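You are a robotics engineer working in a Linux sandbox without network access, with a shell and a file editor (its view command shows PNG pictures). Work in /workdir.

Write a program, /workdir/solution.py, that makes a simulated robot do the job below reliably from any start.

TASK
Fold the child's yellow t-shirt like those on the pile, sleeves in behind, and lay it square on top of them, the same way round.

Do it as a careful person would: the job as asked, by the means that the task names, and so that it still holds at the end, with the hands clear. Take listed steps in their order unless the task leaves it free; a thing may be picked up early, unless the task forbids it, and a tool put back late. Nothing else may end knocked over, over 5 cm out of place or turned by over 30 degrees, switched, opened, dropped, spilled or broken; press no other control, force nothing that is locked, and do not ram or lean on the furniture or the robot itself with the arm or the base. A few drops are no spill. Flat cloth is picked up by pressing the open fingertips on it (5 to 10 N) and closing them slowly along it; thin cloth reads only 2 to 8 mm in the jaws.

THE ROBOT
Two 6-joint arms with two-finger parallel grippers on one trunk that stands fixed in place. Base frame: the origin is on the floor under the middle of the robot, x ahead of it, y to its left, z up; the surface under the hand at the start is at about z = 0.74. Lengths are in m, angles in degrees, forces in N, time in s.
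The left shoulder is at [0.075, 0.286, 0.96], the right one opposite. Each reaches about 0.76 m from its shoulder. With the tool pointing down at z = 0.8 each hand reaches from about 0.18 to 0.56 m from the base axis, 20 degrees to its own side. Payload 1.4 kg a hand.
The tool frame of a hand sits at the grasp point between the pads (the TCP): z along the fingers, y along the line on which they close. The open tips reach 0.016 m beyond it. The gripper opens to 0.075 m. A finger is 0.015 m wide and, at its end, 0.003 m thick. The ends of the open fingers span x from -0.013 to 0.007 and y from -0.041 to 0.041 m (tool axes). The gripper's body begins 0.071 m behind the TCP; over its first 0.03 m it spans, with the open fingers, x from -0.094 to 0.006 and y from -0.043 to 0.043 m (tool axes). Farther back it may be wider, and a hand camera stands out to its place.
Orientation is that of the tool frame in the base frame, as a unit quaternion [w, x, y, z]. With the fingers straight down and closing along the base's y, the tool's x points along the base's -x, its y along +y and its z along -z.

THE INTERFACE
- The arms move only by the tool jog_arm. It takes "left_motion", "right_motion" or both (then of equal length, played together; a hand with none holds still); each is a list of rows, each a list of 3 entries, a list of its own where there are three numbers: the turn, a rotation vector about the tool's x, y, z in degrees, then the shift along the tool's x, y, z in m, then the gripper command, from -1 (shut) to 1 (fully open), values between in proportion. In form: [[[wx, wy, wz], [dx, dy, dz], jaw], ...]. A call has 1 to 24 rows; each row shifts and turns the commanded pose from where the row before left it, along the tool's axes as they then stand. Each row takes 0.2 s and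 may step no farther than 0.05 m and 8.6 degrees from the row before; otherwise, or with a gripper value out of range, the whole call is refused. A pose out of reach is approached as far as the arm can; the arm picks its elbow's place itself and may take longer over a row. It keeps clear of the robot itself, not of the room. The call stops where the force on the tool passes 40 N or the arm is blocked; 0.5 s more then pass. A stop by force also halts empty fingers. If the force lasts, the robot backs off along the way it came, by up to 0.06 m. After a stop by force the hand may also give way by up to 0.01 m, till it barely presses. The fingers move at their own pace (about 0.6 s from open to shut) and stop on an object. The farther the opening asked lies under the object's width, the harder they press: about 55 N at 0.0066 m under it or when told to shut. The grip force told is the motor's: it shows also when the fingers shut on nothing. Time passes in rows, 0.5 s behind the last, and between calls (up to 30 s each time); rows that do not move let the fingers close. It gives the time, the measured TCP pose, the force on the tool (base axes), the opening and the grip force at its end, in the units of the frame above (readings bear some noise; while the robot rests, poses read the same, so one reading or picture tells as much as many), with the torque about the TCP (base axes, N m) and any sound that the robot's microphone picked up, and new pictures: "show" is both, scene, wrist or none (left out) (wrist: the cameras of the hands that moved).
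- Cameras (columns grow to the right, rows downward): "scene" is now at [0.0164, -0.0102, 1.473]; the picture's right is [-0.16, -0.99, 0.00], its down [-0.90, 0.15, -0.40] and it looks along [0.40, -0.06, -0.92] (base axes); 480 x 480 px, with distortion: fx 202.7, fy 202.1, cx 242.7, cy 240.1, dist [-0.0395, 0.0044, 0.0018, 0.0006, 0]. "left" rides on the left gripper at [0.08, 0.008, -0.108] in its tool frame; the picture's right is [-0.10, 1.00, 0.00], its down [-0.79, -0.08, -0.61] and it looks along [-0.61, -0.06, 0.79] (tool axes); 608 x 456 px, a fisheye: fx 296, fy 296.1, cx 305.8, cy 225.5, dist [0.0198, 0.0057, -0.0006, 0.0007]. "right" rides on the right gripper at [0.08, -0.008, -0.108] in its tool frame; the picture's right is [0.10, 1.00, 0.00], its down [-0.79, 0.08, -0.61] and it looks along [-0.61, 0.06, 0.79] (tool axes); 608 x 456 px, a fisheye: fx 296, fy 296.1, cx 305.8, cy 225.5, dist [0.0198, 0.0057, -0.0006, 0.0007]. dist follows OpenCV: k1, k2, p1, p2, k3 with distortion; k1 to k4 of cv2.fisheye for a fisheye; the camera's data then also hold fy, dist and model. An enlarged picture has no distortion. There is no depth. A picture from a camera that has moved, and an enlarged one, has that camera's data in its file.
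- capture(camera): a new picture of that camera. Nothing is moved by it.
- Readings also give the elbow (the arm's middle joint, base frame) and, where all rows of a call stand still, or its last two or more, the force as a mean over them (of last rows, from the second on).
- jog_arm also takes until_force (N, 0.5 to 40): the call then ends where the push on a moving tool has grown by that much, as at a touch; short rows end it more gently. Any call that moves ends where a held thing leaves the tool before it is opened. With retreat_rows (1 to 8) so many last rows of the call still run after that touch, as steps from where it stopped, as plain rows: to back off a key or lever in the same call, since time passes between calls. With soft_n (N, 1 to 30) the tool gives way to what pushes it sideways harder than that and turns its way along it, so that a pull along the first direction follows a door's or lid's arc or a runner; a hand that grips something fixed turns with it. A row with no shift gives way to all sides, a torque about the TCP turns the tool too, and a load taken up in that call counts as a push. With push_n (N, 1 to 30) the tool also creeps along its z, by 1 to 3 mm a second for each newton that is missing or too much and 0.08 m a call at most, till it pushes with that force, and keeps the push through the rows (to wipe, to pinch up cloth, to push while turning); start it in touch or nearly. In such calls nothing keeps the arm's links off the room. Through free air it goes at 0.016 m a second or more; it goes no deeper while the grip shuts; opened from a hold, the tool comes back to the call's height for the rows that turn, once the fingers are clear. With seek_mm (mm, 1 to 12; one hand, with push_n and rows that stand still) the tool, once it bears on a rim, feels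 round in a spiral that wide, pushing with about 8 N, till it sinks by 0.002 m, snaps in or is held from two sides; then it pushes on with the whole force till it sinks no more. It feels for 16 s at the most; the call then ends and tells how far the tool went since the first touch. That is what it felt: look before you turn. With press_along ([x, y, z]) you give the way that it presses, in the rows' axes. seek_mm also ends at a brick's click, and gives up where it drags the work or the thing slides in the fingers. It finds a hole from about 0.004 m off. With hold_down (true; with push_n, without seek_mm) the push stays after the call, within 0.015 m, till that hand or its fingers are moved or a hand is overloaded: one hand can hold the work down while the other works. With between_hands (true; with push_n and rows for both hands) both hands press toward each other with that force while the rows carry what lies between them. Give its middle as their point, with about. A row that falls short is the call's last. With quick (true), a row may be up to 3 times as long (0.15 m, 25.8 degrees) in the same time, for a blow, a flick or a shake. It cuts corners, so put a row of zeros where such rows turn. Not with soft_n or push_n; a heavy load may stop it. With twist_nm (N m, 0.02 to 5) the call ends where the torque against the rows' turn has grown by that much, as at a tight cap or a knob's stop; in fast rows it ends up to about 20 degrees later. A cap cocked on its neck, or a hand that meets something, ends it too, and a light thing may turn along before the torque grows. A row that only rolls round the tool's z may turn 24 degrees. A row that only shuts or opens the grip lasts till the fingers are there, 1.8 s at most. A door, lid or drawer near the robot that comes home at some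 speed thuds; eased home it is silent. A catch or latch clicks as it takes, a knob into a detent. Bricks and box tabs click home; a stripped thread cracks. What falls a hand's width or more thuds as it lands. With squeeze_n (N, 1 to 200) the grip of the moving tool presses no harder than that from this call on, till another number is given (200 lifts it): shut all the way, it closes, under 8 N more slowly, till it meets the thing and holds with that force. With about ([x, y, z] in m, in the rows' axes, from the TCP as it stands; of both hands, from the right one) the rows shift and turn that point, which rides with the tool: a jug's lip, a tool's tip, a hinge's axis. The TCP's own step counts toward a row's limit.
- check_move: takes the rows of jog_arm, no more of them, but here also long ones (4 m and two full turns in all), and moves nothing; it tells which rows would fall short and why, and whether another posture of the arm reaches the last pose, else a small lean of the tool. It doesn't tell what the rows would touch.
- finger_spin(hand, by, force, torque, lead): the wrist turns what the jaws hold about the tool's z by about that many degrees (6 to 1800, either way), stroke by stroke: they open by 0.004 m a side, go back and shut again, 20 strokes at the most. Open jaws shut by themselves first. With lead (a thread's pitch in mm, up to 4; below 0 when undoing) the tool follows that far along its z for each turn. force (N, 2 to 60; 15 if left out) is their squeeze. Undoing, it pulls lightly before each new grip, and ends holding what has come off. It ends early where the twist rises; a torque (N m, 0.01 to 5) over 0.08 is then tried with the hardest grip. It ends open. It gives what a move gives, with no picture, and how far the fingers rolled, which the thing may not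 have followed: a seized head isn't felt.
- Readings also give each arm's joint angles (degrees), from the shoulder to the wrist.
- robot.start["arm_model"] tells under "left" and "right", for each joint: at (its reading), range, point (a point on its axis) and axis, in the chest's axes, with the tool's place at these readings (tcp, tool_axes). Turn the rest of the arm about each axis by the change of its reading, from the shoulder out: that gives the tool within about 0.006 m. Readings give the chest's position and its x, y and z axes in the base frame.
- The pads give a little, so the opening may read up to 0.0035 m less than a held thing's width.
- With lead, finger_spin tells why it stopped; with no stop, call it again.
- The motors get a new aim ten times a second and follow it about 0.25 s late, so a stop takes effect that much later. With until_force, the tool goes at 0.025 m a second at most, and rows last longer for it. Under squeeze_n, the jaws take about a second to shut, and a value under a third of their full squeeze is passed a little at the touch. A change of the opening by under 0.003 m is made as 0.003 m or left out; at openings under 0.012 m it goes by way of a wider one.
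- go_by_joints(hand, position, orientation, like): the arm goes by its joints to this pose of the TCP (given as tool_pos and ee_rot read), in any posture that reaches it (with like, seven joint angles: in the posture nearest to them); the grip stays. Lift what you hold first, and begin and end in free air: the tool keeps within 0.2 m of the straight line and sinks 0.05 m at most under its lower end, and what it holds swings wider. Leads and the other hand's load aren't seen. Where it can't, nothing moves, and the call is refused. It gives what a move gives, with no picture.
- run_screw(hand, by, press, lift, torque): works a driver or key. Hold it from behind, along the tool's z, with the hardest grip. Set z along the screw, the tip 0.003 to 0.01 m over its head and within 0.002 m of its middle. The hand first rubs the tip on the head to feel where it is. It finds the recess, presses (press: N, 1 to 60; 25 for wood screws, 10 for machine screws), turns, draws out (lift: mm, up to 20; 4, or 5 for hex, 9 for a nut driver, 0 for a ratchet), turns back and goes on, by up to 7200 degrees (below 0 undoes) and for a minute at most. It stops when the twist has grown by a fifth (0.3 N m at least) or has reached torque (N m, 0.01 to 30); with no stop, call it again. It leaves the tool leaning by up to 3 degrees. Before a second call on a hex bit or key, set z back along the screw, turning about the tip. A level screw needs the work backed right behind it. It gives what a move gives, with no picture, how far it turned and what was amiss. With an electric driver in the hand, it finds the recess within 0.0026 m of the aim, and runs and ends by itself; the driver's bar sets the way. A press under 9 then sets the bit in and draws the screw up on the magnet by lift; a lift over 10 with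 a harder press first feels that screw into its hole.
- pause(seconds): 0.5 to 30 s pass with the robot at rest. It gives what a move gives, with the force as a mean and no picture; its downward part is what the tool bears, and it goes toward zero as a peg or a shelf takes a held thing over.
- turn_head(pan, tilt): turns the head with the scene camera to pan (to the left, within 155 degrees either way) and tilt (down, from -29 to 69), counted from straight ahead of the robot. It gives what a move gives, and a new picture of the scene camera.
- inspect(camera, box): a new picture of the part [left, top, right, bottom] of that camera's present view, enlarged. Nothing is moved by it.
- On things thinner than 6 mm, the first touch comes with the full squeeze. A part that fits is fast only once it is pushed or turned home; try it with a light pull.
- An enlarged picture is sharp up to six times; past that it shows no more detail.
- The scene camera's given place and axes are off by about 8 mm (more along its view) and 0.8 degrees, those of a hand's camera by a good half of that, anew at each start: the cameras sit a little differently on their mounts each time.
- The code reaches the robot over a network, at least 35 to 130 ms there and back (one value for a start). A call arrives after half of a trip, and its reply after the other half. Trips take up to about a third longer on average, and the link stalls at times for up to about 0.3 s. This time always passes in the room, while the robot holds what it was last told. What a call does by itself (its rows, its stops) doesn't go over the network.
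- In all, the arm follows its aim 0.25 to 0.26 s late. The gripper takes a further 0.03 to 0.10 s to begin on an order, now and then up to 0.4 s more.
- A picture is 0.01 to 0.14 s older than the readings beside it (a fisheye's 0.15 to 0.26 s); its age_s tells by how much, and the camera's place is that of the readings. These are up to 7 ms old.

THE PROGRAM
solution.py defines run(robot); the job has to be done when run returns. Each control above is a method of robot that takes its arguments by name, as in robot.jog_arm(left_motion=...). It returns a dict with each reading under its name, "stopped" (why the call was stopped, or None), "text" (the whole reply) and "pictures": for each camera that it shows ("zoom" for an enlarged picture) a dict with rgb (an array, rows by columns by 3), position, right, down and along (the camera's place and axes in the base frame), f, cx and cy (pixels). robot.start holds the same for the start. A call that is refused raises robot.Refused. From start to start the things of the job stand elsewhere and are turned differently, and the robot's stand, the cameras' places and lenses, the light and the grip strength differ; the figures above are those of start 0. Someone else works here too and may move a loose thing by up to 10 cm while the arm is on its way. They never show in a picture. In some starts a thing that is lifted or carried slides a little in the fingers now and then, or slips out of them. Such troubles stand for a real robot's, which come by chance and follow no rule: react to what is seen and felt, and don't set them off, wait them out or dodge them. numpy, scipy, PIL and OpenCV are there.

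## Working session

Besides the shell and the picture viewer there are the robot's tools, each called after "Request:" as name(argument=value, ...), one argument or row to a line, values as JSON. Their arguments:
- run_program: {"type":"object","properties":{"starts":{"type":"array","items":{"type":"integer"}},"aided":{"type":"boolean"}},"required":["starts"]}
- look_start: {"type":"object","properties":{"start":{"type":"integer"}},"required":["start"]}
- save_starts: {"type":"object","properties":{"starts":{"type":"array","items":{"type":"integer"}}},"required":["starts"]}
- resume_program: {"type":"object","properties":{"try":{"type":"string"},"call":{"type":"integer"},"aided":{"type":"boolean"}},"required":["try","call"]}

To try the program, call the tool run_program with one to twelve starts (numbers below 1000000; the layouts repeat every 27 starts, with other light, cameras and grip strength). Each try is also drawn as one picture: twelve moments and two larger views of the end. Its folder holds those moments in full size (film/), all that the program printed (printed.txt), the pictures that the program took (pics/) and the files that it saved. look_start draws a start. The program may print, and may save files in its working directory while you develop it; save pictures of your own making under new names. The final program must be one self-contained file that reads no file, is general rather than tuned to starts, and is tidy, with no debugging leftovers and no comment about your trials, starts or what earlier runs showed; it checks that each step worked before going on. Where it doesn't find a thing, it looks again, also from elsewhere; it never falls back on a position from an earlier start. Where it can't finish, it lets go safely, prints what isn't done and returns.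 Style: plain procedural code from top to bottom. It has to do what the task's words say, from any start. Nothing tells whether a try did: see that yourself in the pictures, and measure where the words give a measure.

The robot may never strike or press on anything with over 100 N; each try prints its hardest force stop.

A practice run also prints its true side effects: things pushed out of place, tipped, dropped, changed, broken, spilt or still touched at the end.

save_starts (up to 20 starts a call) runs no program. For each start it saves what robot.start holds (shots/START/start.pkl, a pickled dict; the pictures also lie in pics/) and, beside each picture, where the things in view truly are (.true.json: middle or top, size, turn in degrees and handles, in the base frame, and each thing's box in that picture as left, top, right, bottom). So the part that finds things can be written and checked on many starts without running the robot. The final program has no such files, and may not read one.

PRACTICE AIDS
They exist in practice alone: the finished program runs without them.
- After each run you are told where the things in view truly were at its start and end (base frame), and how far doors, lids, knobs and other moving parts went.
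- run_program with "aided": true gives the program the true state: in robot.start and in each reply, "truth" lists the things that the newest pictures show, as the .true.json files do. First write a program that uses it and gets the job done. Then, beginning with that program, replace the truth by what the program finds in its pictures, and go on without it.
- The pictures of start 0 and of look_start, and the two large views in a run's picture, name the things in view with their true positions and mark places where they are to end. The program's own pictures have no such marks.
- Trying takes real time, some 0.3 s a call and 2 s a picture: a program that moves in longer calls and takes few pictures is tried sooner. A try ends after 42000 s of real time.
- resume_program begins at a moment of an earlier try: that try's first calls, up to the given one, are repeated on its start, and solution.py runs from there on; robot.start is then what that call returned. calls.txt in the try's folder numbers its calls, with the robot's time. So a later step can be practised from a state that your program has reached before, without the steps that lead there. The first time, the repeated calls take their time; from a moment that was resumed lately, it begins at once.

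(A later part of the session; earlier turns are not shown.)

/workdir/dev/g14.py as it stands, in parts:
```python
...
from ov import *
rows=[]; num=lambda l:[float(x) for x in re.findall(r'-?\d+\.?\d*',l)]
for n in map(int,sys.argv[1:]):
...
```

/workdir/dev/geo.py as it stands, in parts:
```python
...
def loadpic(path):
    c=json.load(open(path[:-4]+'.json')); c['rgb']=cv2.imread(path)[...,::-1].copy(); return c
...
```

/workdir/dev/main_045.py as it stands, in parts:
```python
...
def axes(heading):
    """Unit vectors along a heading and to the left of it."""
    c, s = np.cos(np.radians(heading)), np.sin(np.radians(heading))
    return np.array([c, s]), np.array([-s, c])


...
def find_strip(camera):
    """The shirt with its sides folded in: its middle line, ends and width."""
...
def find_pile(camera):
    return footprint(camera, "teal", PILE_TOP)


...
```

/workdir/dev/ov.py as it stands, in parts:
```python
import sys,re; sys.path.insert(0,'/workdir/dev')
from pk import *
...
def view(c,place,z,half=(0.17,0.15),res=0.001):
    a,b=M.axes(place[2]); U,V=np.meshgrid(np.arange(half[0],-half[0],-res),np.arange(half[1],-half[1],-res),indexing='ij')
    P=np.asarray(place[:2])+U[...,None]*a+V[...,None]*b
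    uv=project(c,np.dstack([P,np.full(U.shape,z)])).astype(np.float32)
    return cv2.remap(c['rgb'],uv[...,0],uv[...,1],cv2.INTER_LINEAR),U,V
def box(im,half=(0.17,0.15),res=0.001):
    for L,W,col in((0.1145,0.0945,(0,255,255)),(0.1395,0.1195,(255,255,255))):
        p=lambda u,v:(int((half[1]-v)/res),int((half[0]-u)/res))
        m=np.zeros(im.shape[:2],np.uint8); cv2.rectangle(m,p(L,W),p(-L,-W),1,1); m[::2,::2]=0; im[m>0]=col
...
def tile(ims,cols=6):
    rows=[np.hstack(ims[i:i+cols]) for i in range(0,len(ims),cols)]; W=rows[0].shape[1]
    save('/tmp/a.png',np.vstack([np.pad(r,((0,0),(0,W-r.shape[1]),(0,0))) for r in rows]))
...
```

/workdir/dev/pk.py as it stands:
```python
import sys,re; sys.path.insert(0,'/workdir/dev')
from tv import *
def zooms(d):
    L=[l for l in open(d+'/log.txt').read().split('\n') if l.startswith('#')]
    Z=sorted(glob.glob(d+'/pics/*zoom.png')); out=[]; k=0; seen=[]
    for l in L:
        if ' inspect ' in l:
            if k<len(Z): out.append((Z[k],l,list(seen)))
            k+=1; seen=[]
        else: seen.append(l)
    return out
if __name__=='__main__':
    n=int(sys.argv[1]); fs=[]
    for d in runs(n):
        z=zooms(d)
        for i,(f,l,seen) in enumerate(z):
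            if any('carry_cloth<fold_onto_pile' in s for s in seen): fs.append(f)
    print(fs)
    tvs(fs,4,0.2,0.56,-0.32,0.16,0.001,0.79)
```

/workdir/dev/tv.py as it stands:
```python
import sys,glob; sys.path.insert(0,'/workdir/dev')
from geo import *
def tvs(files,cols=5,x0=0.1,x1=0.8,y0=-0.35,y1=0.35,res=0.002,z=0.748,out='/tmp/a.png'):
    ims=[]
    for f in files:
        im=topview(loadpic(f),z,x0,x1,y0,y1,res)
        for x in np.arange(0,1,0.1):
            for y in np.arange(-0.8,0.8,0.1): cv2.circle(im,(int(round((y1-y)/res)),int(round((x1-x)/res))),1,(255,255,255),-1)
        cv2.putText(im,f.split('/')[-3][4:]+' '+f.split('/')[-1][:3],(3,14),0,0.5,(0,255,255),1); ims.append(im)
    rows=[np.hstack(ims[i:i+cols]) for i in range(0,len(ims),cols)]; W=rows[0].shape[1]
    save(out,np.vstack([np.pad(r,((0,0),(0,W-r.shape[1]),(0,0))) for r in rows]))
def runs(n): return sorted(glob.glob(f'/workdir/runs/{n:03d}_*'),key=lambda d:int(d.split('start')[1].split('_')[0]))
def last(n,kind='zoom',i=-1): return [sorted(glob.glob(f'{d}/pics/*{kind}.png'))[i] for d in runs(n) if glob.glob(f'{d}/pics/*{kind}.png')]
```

View /tmp/end.png

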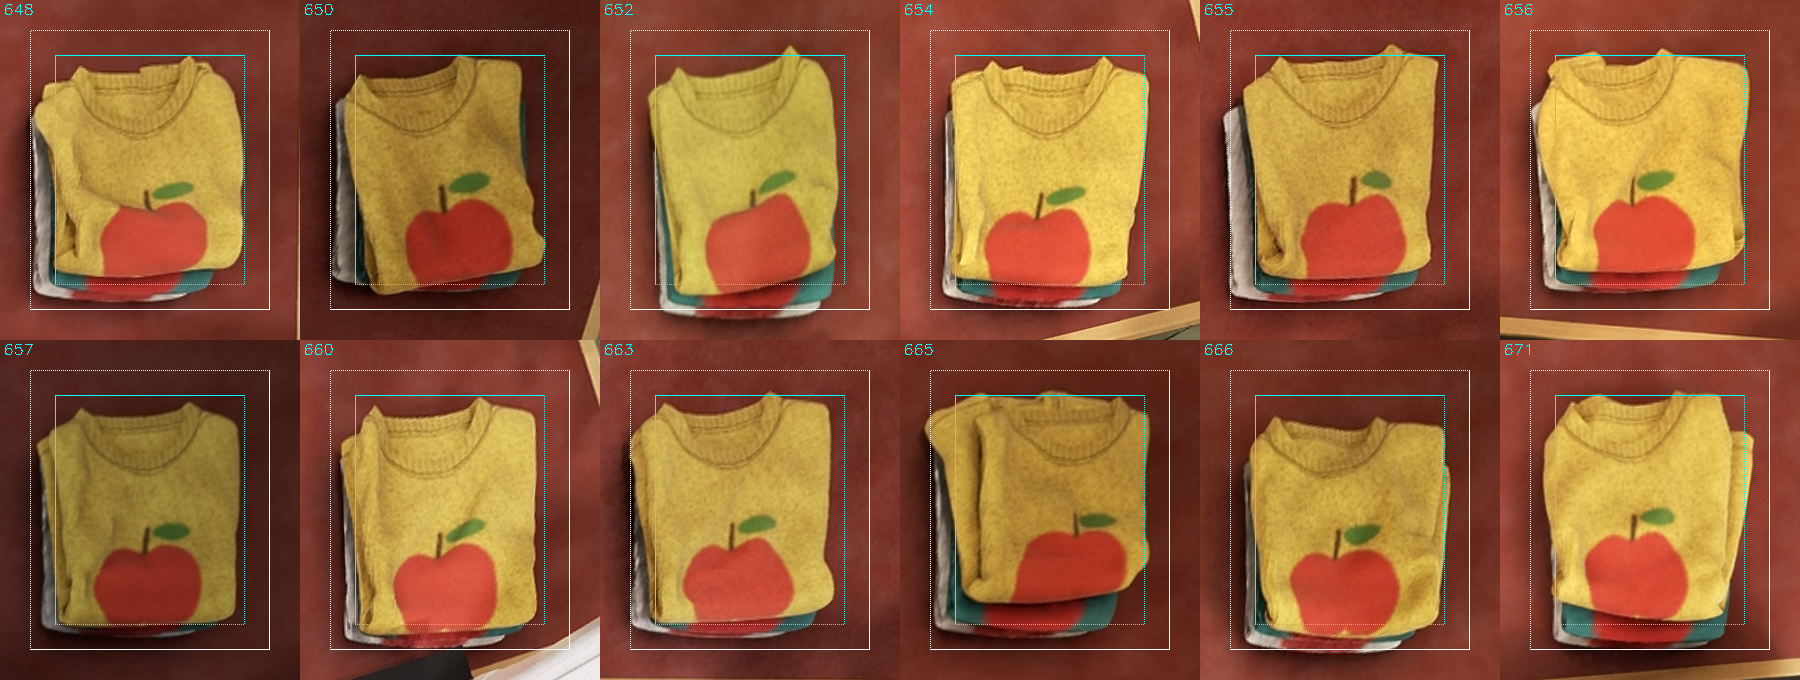

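View /tmp/a.png

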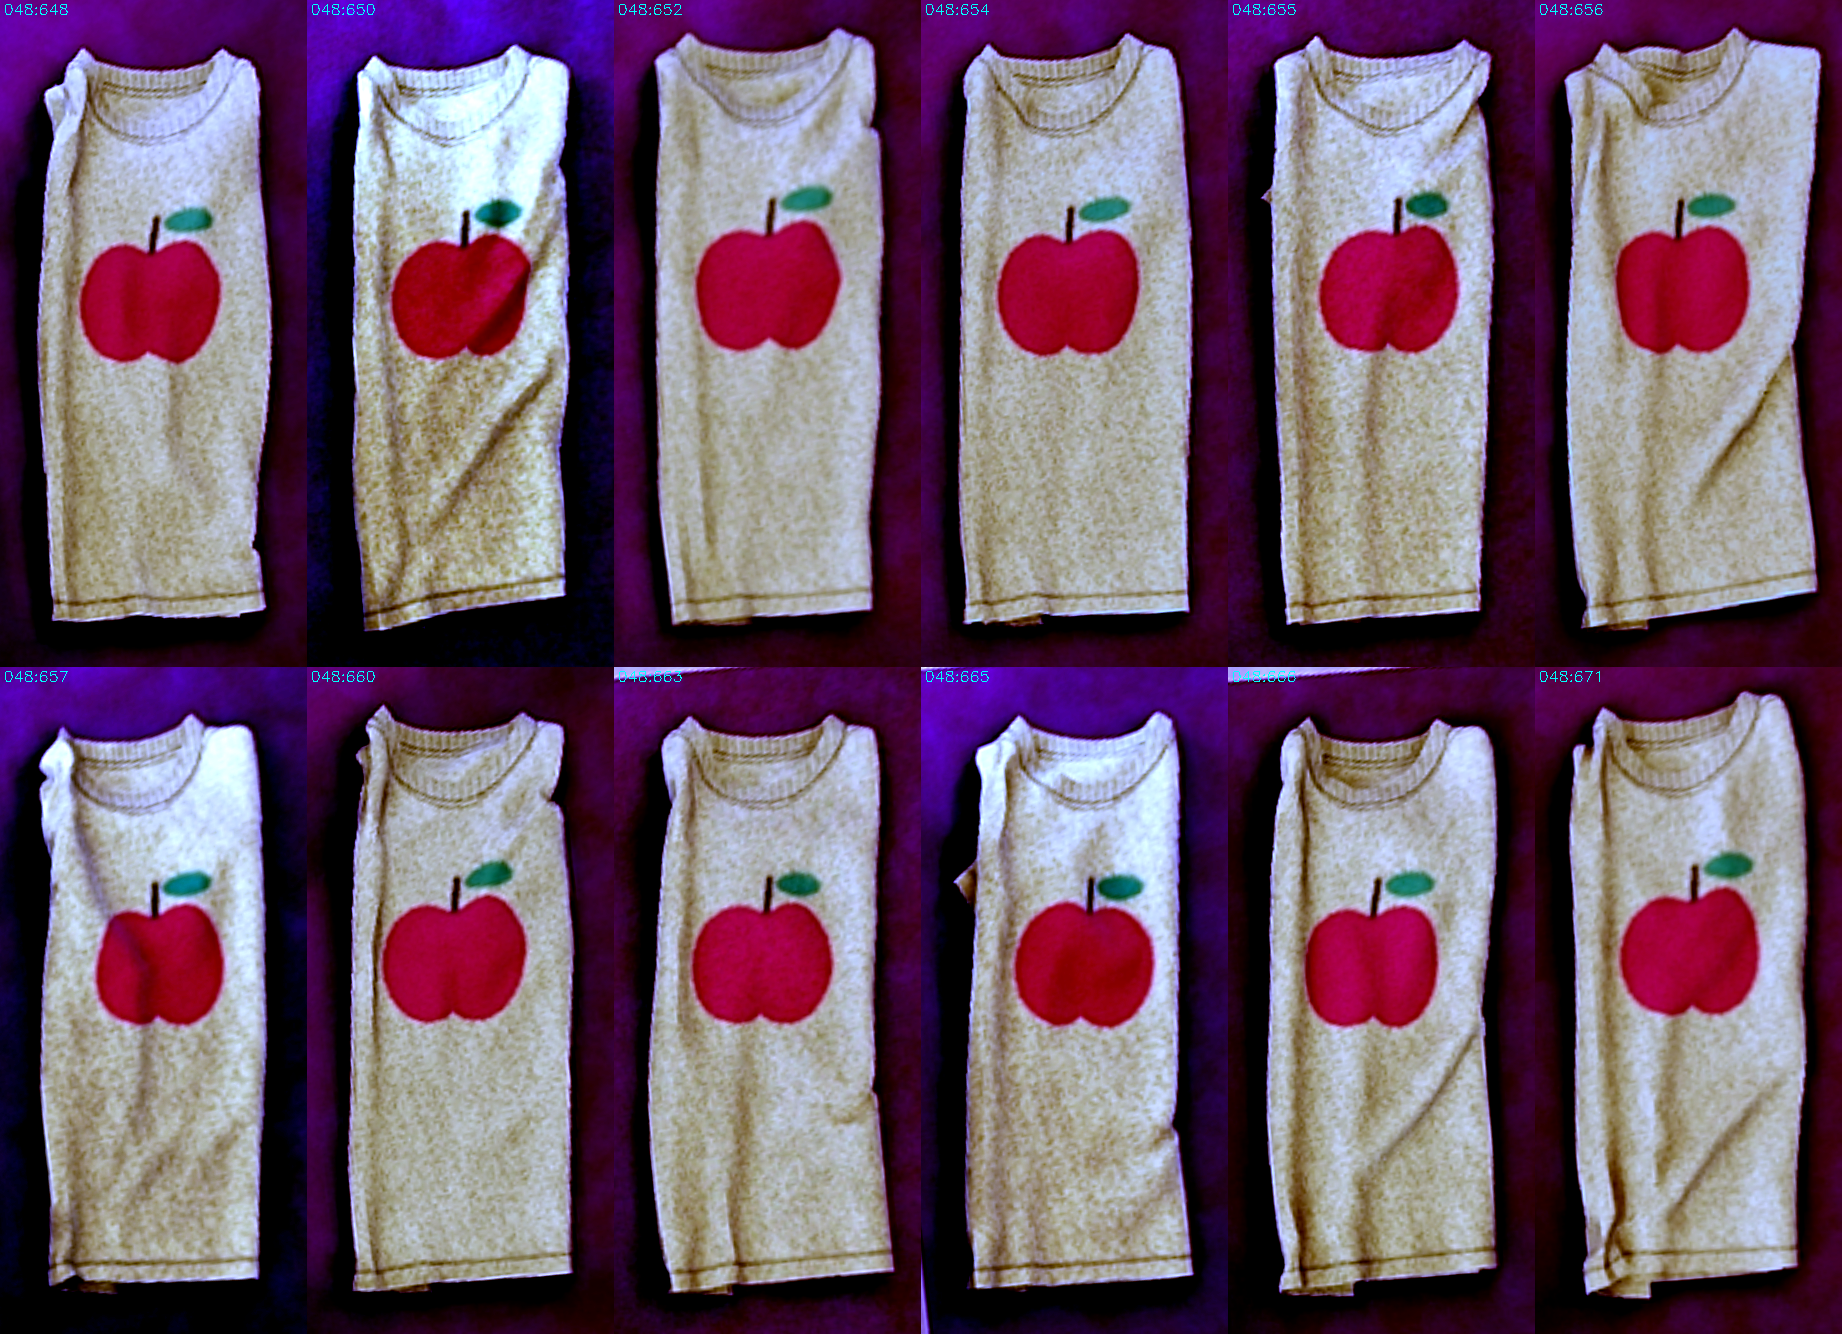

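```bash
cd /workdir; cat dev/pl.py | head -30; for s in 665 671; do echo == $s; awk '/shifts_over_pile/{f=1} /packet_offset/{f=0} f' runs/048_start$s/log.txt | grep -v "q=\[" | grep -v "stand_aside" | cut -c1-135 | grep -v "p=\[ *0.1[45]" | tail -62; done
```

```text
import sys,re,glob
from tv import runs
for d in runs(int(sys.argv[1])):
    args=[a for a in sys.argv[2:] if a.isdigit()]
    if args and d.split('start')[1] not in args: continue
    fit=''; flags=''; out=[[],[]]; ph=0; home=''
    for l in open(d+'/log.txt'):
        l=l.replace('np.float64','').replace('array','').replace("'",'').strip()
        if 'fold_onto_pile' in l: ph=1; flags=''
        if '> find_pile' in l and not home and 'place' in l: home=l.split('place:')[1].split(']')[0]
        if 'STOP' in l and 'as much as was asked' not in l: flags+=' STOP'+l.split()[0]
        if 'TEXT' in l: flags+=' short'
        if '> hand_error' in l: fit=re.sub(r'\s+',' ',re.sub(r'[(),.]( |\])',r'\1',re.sub(r'[()]','',l[14:])))
        if '> push_pile' in l: out[ph].append('  '+re.sub(r'[(,] ',' ',l[13:-1]).replace("made ","")+' '+fit.split(' ',1)[1].replace('ok ','')+flags); flags=''
        if '> look_at_pile' in l:
            t=re.sub(r'\s+',' ',re.sub(r'[(),]','',l[15:]).replace('err ntdeg','E'))
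            if 'E' in t: out[ph][-1]+=' -> '+t
    print('==',d[-3:],'home',home,'pushes',len(out[0]),len(out[1]))
    for ph,k in enumerate('io'):
        if k in sys.argv[2:]: print('\n'.join(out[ph]))
== 665
#73 pause reach_over<shifts_over_pile<fold_onto_pile t=147.7 real=1579
#74 capture hand_error<error_over_pile<shifts_over_pile t=None real=1581
   > hand_error ('right', 'ok', (array([-5., -6.]), array([ 2.7, -0.1, -1.7])))
#76 jog_arm reach_over<shifts_over_pile<fold_onto_pile t=157.9 real=1604
     l p=[ 0.39  -0.173  0.898] e=[-2.  8. -2.] rot=[1. 0. 2.] F=[-1.4, 3.8, -0.1] w=50.5
#77 jog_arm reach_over<shifts_over_pile<fold_onto_pile t=158.7 real=1605
     l p=[ 0.394 -0.195  0.894] e=[-1.  0.  2.] rot=[-0.  0. -0.] F=[-2.1, 3.7, -0.4] w=50.5
#78 pause reach_over<shifts_over_pile<fold_onto_pile t=159.7 real=1608
#79 capture hand_error<error_over_pile<shifts_over_pile t=None real=1609
   > hand_error ('left', 'ok', (array([-4., 10.]), array([ 1.6, -2.4, -1. ])))
     l p=[0.174 0.559 0.99 ] e=[ 9.  2. -7.] rot=[-0. -1. -1.] F=[-0.9, -1.5, -1.1] w=50.5
     l p=[0.16  0.603 0.991] e=[ 1.  0. -2.] rot=[ 1. -1. -1.] F=[-1.5, -1.1, -1.4] w=50.5
#82 inspect look<search<look_at_strip t=None real=1627
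   > find_strip {'hem': [0.368, 0.006], 'heading': 83.509, 'length': 0.42, 'widths': [0.164, 0.164, 0.159, 0.158, 0.157, 0.158, 0.165, 
#83 jog_arm reach_over<take<take_middle t=171.8 real=1640
     l p=[0.439 0.271 0.888] e=[-2.  1.  5.] rot=[-0.  2.  3.] F=[-1.9, -1.2, -0.1] w=50.5
     r p=[0.322 0.131 0.883] e=[ 5. -6.  1.] rot=[-1.  0. -1.] F=[-2.6, -2.6, -0.3] w=50.3
#84 jog_arm reach_over<take<take_middle t=173.4 real=1644
     l p=[0.469 0.266 0.838] e=[ 5.  0. -0.] rot=[-0. -1.  0.] F=[-1.8, -0.8, 0.0] w=50.5
     r p=[0.327 0.215 0.833] e=[ 1. -1.  0.] rot=[ 0.  0. -0.] F=[0.2, -0.2, 1.3] w=50.3
#85 pause reach_over<take<take_middle t=174.4 real=1647
#86 capture hand_error<take<take_middle t=None real=1649
   > hand_error ('left', 'ok', (array([-4., -9.]), array([ 0. , -0.6, -3.3])))
#87 capture hand_error<take<take_middle t=None real=1653
   > hand_error ('right', 'ok', (array([-0.,  4.]), array([-0. ,  1.9, -1.9])))
#88 jog_arm pinch<take<take_middle t=176.6 real=1657
     l p=[0.464 0.241 0.792] e=[-4. -2.  2.] rot=[-1.  1. -0.] F=[0.4, -0.6, 0.8] w=50.5
     r p=[0.321 0.256 0.792] e=[-2.  6.  3.] rot=[1. 0. 1.] F=[-0.7, -0.6, 0.4] w=50.3
#89 jog_arm pinch<take<take_middle t=177.5 real=1663
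     l p=[0.468 0.241 0.768] e=[-0. -2.  0.] rot=[-0.  0. -0.] F=[-0.7, -0.6, 2.0] w=50.5
     r p=[0.32  0.246 0.766] e=[-3. -4.  1.] rot=[-1.  1.  0.] F=[0.4, -1.0, 0.8] w=50.3
#90 jog_arm pinch<take<take_middle t=181.1 real=1760
     l p=[0.457 0.243 0.759] e=[-11.   2.  -8.] rot=[0. 3. 1.] F=[-3.0, 1.0, 8.8] w=3.4
     r p=[0.332 0.257 0.761] e=[12. 11. -5.] rot=[ 3. -3. -0.] F=[-0.5, -3.2, 11.0] w=3.2
#91 jog_arm carry_cloth<fold_onto_pile t=184.5 real=1856
     l p=[ 0.411 -0.005  0.853] e=[ 7.  1. -8.] rot=[-0. -5. -1.] F=[-3.5, 1.4, -0.3] w=3.4
     r p=[ 0.317 -0.015  0.852] e=[-4. -9. -3.] rot=[-3.  3. -0.] F=[0.9, 2.4, -1.4] w=3.0
   > carry_cloth 0.0029
#92 jog_arm carry_cloth<fold_onto_pile t=186.3 real=1917
     l p=[ 0.386 -0.123  0.861] e=[-2.  7. -5.] rot=[2. 1. 0.] F=[-0.5, 0.6, -0.4] w=3.4
     r p=[ 0.308 -0.132  0.852] e=[ 1.  3. -2.] rot=[ 1.  0. -0.] F=[0.6, 1.6, 0.3] w=3.0
   > carry_cloth 0
#93 inspect look<trailing<fold_onto_pile t=None real=1921
   > trailing 0.0084
#94 jog_arm carry_cloth<fold_onto_pile t=188.1 real=1985
     l p=[ 0.4   -0.194  0.865] e=[-5. -4.  5.] rot=[-1.  2. -0.] F=[-0.3, 1.2, -0.5] w=3.4
     r p=[ 0.283 -0.194  0.846] e=[8. 0. 3.] rot=[ 0. -2.  1.] F=[-0.3, 0.0, -1.4] w=3.0
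   > carry_cloth 0
#95 inspect look<trailing<fold_onto_pile t=None real=1988
   > trailing 0.0026
#96 jog_arm carry_cloth<fold_onto_pile t=189.4 real=2039
     l p=[ 0.399 -0.23   0.839] e=[-1.  4. -2.] rot=[1. 0. 0.] F=[-3.6, 2.8, 0.1] w=3.4
     r p=[ 0.274 -0.24   0.826] e=[ 4. -0.  3.] rot=[-0. -0. -1.] F=[1.3, 1.5, 0.8] w=3.0
   > carry_cloth 0.009
#97 jog_arm set_jaws<fold_onto_pile t=195.2 real=2265
     l p=[ 0.402 -0.236  0.843] e=[ 4. -6.  3.] rot=[-2. -1.  0.] F=[-0.2, -0.8, -0.7] w=13.5
     r p=[ 0.268 -0.239  0.824] e=[-6.  0. -2.] rot=[0. 1. 1.] F=[-0.2, -0.6, 0.0] w=13.1
#98 jog_arm fold_onto_pile t=197.2 real=2308
     l p=[ 0.419 -0.234  0.916] e=[ 1.  1. -5.] rot=[-0.  1. -0.] F=[2.9, -3.5, 1.0] w=25.5
     r p=[ 0.253 -0.24   0.901] e=[ 3. -1. -2.] rot=[-0. -1.  0.] F=[1.3, -1.1, -0.7] w=25.1
     l p=[0.236 0.37  0.98 ] e=[ 2. -1. -4.] rot=[ 1. -2.  2.] F=[-1.0, -0.5, -1.1] w=25.5
     r p=[ 0.194 -0.52   0.985] e=[-3. -1.  0.] rot=[-0.  1. -1.] F=[-1.2, 0.7, -1.2] w=25.1
== 671
#119 pause reach_over<shifts_over_pile<fold_onto_pile t=246.3 real=2277
#120 capture hand_error<error_over_pile<shifts_over_pile t=None real=2279
   > hand_error ('right', 'ok', (array([16.,  2.]), array([ 5. ,  6. , -0.2])))
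#122 jog_arm reach_over<shifts_over_pile<fold_onto_pile t=256.7 real=2305
     l p=[ 0.417 -0.203  0.901] e=[-2.  7.  2.] rot=[1. 1. 2.] F=[-0.6, 1.2, -0.7] w=50.5
#123 jog_arm reach_over<shifts_over_pile<fold_onto_pile t=257.4 real=2307
     l p=[ 0.423 -0.226  0.893] e=[ 1.  0. -1.] rot=[ 0. -0. -0.] F=[-1.9, 3.1, -0.3] w=50.5
#124 pause reach_over<shifts_over_pile<fold_onto_pile t=258.5 real=2309
#125 capture hand_error<error_over_pile<shifts_over_pile t=None real=2311
   > hand_error ('left', 'ok', (array([12., 13.]), array([-0.5, -4.1,  1. ])))
     l p=[0.183 0.555 0.989] e=[15.  0. -8.] rot=[ 0. -1. -1.] F=[-1.2, -1.0, -0.1] w=50.5
     l p=[0.165 0.602 0.991] e=[-1.  1. -1.] rot=[ 0.  0. -1.] F=[-0.6, -0.6, -1.2] w=50.5
#128 inspect look<search<look_at_strip t=None real=2327
   > find_strip {'hem': [0.39, -0.017], 'heading': 84.941, 'length': 0.438, 'widths': [0.159, 0.164, 0.168, 0.173, 0.171, 0.17, 0.175, 
#129 jog_arm reach_over<take<take_middle t=270.6 real=2341
     l p=[0.46  0.265 0.888] e=[-2.  5.  5.] rot=[-0.  2.  3.] F=[-0.7, -0.1, 0.0] w=50.5
     r p=[0.333 0.12  0.884] e=[ 4. -4.  2.] rot=[-1.  0. -1.] F=[0.3, 0.2, 0.6] w=49.8
#130 jog_arm reach_over<take<take_middle t=272.1 real=2344
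     l p=[0.493 0.257 0.837] e=[ 4. -2. -2.] rot=[ 0. -0. -0.] F=[-2.2, -0.8, -0.6] w=50.5
     r p=[0.336 0.204 0.835] e=[-2.  0.  0.] rot=[-0.  0. -0.] F=[-1.6, -2.4, 0.3] w=49.8
#131 pause reach_over<take<take_middle t=273.2 real=2347
#132 capture hand_error<take<take_middle t=None real=2348
   > hand_error ('left', 'ok', (array([15., 21.]), array([-0.7, -3.9, -0.8])))
#133 capture hand_error<take<take_middle t=None real=2352
   > hand_error ('right', 'ok', (array([ 20., -20.]), array([-6.8,  3.1, -0.8])))
#134 jog_arm pinch<take<take_middle t=275.3 real=2360
     l p=[0.472 0.202 0.794] e=[-4. -0.  4.] rot=[-0.  0. -2.] F=[0.1, 0.3, 0.7] w=50.5
     r p=[0.313 0.259 0.79 ] e=[-1.  1.  2.] rot=[0. 1. 2.] F=[-1.7, -3.1, 0.4] w=49.8
#135 jog_arm pinch<take<take_middle t=276.2 real=2389
     l p=[0.476 0.199 0.766] e=[ 0. -2. -1.] rot=[-0.  0.  0.] F=[0.0, 0.4, 0.7] w=50.5
     r p=[0.318 0.266 0.778] e=[ 4.  8. 13.] rot=[ 2. -1. -0.] F=[-0.8, -1.7, 11.4] w=49.8
#136 jog_arm pinch<take<take_middle t=284.0 real=2742
     l p=[0.465 0.199 0.758] e=[-11.  -0.  -8.] rot=[-0.  3.  1.] F=[-1.1, 1.0, 9.3] w=5.9
     r p=[0.326 0.269 0.78 ] e=[8. 3. 2.] rot=[ 1. -2. -1.] F=[2.8, -0.1, 9.2] w=6.3
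#137 jog_arm carry_cloth<fold_onto_pile t=287.4 real=2863
     l p=[ 0.425 -0.032  0.859] e=[ 6. -2. -6.] rot=[-1. -4. -2.] F=[-3.7, 1.7, -0.5] w=3.0
     r p=[ 0.318 -0.013  0.851] e=[-4. -6. -5.] rot=[-3.  3. -1.] F=[0.3, 1.2, -0.3] w=5.9
   > carry_cloth 0.0021
#138 jog_arm carry_cloth<fold_onto_pile t=289.3 real=2941
     l p=[ 0.404 -0.163  0.862] e=[ 2.  8. -7.] rot=[3. 0. 1.] F=[-1.9, 2.0, -0.1] w=3.0
     r p=[ 0.313 -0.17   0.854] e=[5. 1. 0.] rot=[ 1. -1. -1.] F=[1.8, 1.5, -1.3] w=5.9
   > carry_cloth 0
#139 inspect look<trailing<fold_onto_pile t=None real=2944
   > trailing 0.0269
#140 jog_arm carry_cloth<fold_onto_pile t=290.9 real=3005
     l p=[ 0.41  -0.233  0.863] e=[-11.   1.   2.] rot=[-0.  3. -1.] F=[-4.8, 3.9, -0.2] w=3.0
     r p=[ 0.289 -0.231  0.846] e=[11. -2.  2.] rot=[-0. -2.  1.] F=[0.1, -0.1, -0.6] w=5.6
   > carry_cloth 0.0249
#141 inspect look<trailing<fold_onto_pile t=None real=3009
   > trailing 0.0111
#142 jog_arm carry_cloth<fold_onto_pile t=292.4 real=3077
     l p=[ 0.399 -0.282  0.842] e=[-3. -3. -2.] rot=[-0.  2. -0.] F=[-4.9, 4.4, -0.6] w=2.6
     r p=[ 0.279 -0.274  0.823] e=[-6.  0. -0.] rot=[0. 2. 1.] F=[1.7, 0.6, 2.7] w=5.9
   > carry_cloth 0.0085
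#143 jog_arm set_jaws<fold_onto_pile t=293.5 real=3134
     l p=[ 0.407 -0.285  0.848] e=[ 8. -3.  6.] rot=[-1. -3.  1.] F=[-4.1, 5.0, -0.2] w=12.9
     r p=[ 0.278 -0.274  0.822] e=[-1.  1. -1.] rot=[-0. -0.  1.] F=[0.4, -0.6, 0.7] w=12.9
#144 jog_arm fold_onto_pile t=295.6 real=3202
     l p=[ 0.425 -0.28   0.92 ] e=[ 2. -1. -3.] rot=[-0. -1.  1.] F=[1.2, -0.3, -1.6] w=25.1
     r p=[ 0.265 -0.273  0.902] e=[-1.  0. -1.] rot=[0. 1. 0.] F=[-0.2, 0.9, -1.4] w=24.4
     l p=[0.274 0.283 0.983] e=[11.  4.  4.] rot=[ 1. -2.  1.] F=[0.9, 0.1, 0.6] w=25.1
     r p=[ 0.21  -0.507  0.981] e=[-1. -0.  2.] rot=[-0.  0. -1.] F=[-0.8, 1.4, -1.2] w=24.4
```

```bash
cd /workdir; grep -n "stagger\|bias" dev/main_045.py | head; cat > dev/g15.py <<'E'
import sys; sys.path.insert(0,'/workdir/dev')
from ov import *
num=lambda l:[float(x) for x in re.findall(r'-?\d+\.?\d*',l)]
ims=[]
for n in map(int,sys.argv[1:]):
  for d in runs(n):
    z=zooms(d); b=[x for x in z if 'look_at_strip' in x[1]]; k=[i for i,(f,l,seen) in enumerate(z) if 'packet_offset' in l]
    if not k: continue
    s=M.find_strip(loadpic(b[-1][0])); A,B=M.axes(s['heading']); u,v=(s['points']-s['hem'])@A,(s['points']-s['hem'])@B
    vs=np.linspace(-0.05,0.05,9); hem=np.polyfit(vs,[u[abs(v-x)<0.005].min() for x in vs],1)[0]
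    tips=[(v[m][u[m]>u[m].max()-0.003].mean(),u[m].max()) for m in (v>0.02,v<-0.02)]
    col=(tips[0][1]-tips[1][1])/(tips[0][0]-tips[1][0])
    L=open(d+'/log.txt').read().split('\n'); he=[i for i,l in enumerate(L) if 'hand_error<take<take_middle' in l][-2:]
    sh={L[i+1].split("'")[1][0]:np.array(num(L[i+1])[:2])/1000 for i in he}
    pi=[i for i,l in enumerate(L) if 'pinch<take<take_middle' in l and 'set_jaws' not in l]; g={}; e={}
    for a,b2 in zip(pi[1::3],pi[2::3]):
        for j in (1,2):
            if L[a+j].startswith('     ') and L[a+j].split()[0] in 'lr': g[L[a+j].split()[0]]=np.array(num(L[a+j])[:2])
            if L[b2+j].startswith('     ') and L[b2+j].split()[0] in 'lr': e[L[b2+j].split()[0]]=np.array(num(L[b2+j])[:2])
    st=((g['r']+sh['r'])-(g['l']+sh['l']))@A+0.0135; slide=((e['r']-g['r'])-(e['l']-g['l']))@A
    print(n,d.split('start')[1],f"hem skew {-np.degrees(hem):+5.1f} collar {-np.degrees(col):+5.1f} stagger {st*1000:3.0f} slide {slide*1000:+3.0f} tries {len(pi)//3} shifts l {(sh['l']*1000).round()} r {(sh['r']*1000).round()}")
    before=[a for a in z[:k[0]] if 'look_at_pile' in a[1]][-1]; pile=M.find_pile(loadpic(before[0]))
    im,U,V=view(loadpic(z[k[0]][0]),pile['place'],0.795); box(im); cv2.putText(im,f"{n}:"+d.split('start')[1],(3,14),0,0.5,(0,255,255),1); ims.append(im)
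tile(ims)
E
python3 dev/g15.py 46 48; python3 dev/g15.py 45 48 | grep "^45"
```

```text
54:         h=0.10, h1=0.09, bias=0.028, stag=0.011, short=0.045, gain=(0.7, 0.8), side=0.006, hend=0.028, level=1.0, push=8, tilt=25, hover=0.007, apart=0.008, rel=0.025, w2=0.05, narrow=0.028,
698:        middle = strip["hem"] + (strip["length"] / 2 + T['bias']) * along
46 648 hem skew  +6.6 collar  -1.4 stagger  13 slide +17 tries 1 shifts l [  6. -21.] r [-0. 16.]
46 650 hem skew  +8.0 collar  +3.4 stagger  32 slide  +7 tries 1 shifts l [-21. -13.] r [  2. -18.]
46 652 hem skew  +2.2 collar  +5.0 stagger  15 slide +10 tries 1 shifts l [ 13. -14.] r [10.  3.]
46 654 hem skew  +4.8 collar  +3.9 stagger  13 slide +13 tries 1 shifts l [-1. -4.] r [1. 8.]
46 655 hem skew  +8.1 collar  +4.8 stagger  19 slide  +4 tries 1 shifts l [21. -1.] r [29.  3.]
46 656 hem skew  +8.7 collar  +0.5 stagger  11 slide +13 tries 1 shifts l [9. 5.] r [1. 7.]
46 657 hem skew  +7.7 collar  +2.1 stagger  14 slide +13 tries 1 shifts l [  1. -16.] r [1. 8.]
46 660 hem skew  +2.4 collar  +1.8 stagger  21 slide  +8 tries 1 shifts l [-15.  -2.] r [ -3. -16.]
46 663 hem skew  +6.3 collar  +7.4 stagger  20 slide +11 tries 2 shifts l [ -6. -12.] r [ 12. -15.]
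46 665 hem skew  +2.0 collar  +0.1 stagger  20 slide +14 tries 1 shifts l [-3. -8.] r [-0.  3.]
46 666 hem skew  +5.4 collar  +3.0 stagger  19 slide +13 tries 1 shifts l [-7. -5.] r [  3. -14.]
46 671 hem skew  +5.2 collar  +4.4 stagger  29 slide  +5 tries 1 shifts l [15. 17.] r [ 23. -13.]
48 648 hem skew  +2.2 collar  +2.6 stagger  15 slide +17 tries 1 shifts l [  8. -13.] r [-0. 18.]
48 650 hem skew +14.5 collar  +5.4 stagger  25 slide  +7 tries 2 shifts l [-20.  -1.] r [  4. -12.]
48 652 hem skew  +5.3 collar  +2.0 stagger  13 slide +15 tries 2 shifts l [ 15. -11.] r [13.  4.]
48 654 hem skew  +5.0 collar  +5.3 stagger  14 slide +15 tries 1 shifts l [ 1. -3.] r [2. 8.]
48 655 hem skew  +5.4 collar  -2.4 stagger  20 slide  +6 tries 1 shifts l [20.  5.] r [30.  0.]
48 656 hem skew +11.1 collar  +7.6 stagger  16 slide +12 tries 1 shifts l [10.  1.] r [2. 7.]
48 657 hem skew  +5.8 collar  +7.3 stagger  15 slide +12 tries 1 shifts l [-7. -6.] r [2. 9.]
48 660 hem skew  +6.4 collar  -3.5 stagger  20 slide +12 tries 1 shifts l [-11.  -1.] r [-2. -8.]
48 663 hem skew  +8.7 collar  +1.1 stagger  20 slide  +9 tries 1 shifts l [-2. -7.] r [ 12. -13.]
48 665 hem skew  +4.5 collar  +2.1 stagger  15 slide +12 tries 1 shifts l [-4. -9.] r [-0.  4.]
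48 666 hem skew  +8.9 collar  +0.2 stagger  26 slide +17 tries 1 shifts l [-7. -3.] r [  3. -15.]
48 671 hem skew +12.4 collar  +6.7 stagger  26 slide  +5 tries 1 shifts l [15. 21.] r [ 20. -20.]Traceback (most recent call last):
  File "/workdir/dev/g15.py", line 20, in <module>
    st=((g['r']+sh['r'])-(g['l']+sh['l']))@A+0.0135; slide=((e['r']-g['r'])-(e['l']-g['l']))@A
         ~^^^^^
KeyError: 'r'
```

View /tmp/a.png

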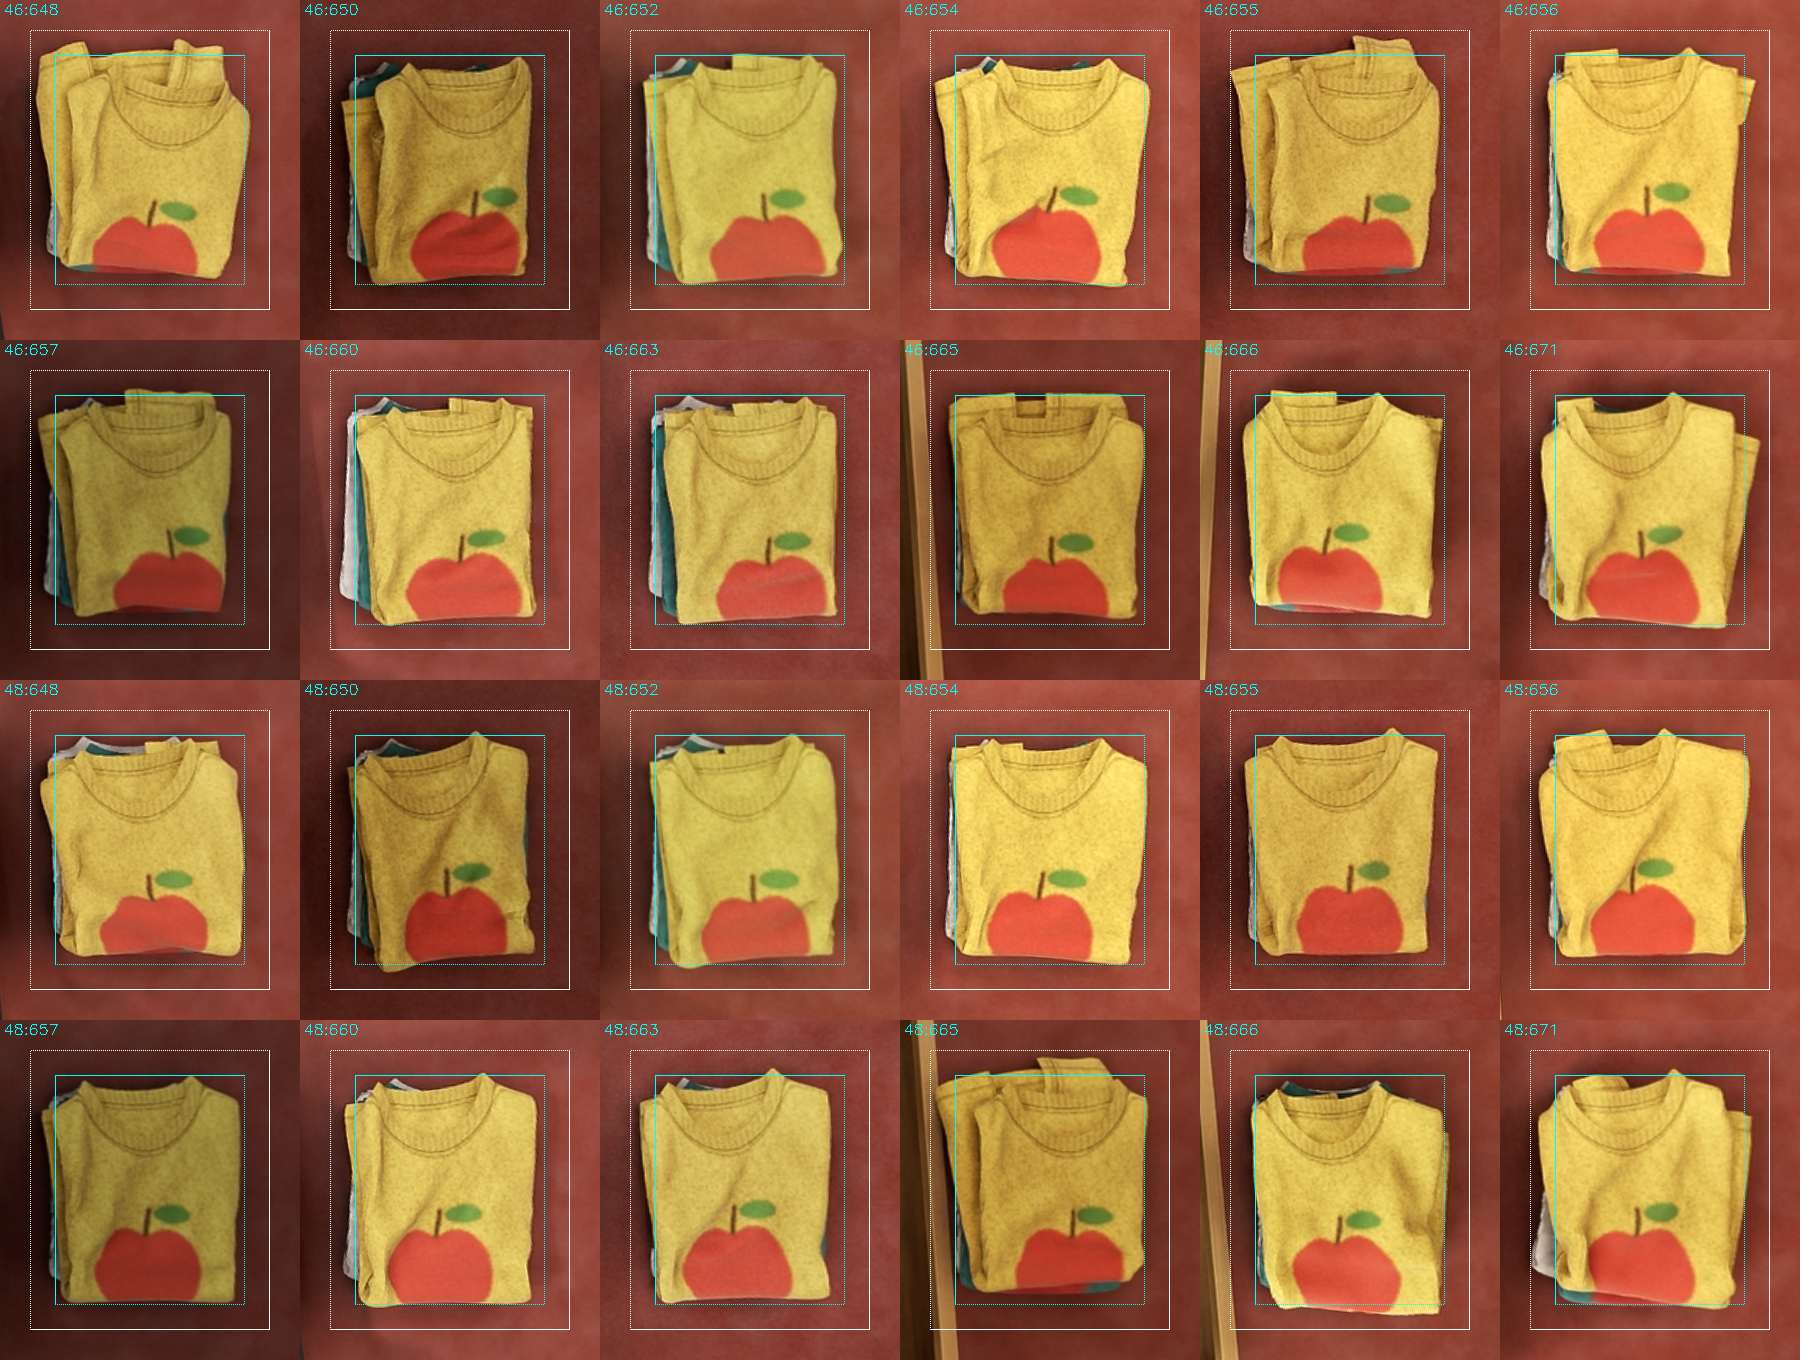

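```bash
cd /workdir; wc -l dev/main.py; awk 'length>120' dev/main.py; ls runs | tail -15
```

```text
1082 dev/main.py
    span -= carry_cloth(robot, hold(start, heading, 0.10, 33), hold([0.25, start[1] / 2 - 0.04], 25, 0.2, 33), step=0.035)
047_start665
047_start666
047_start671
048_start648
048_start650
048_start652
048_start654
048_start655
048_start656
048_start657
048_start660
048_start663
048_start665
048_start666
048_start671
```

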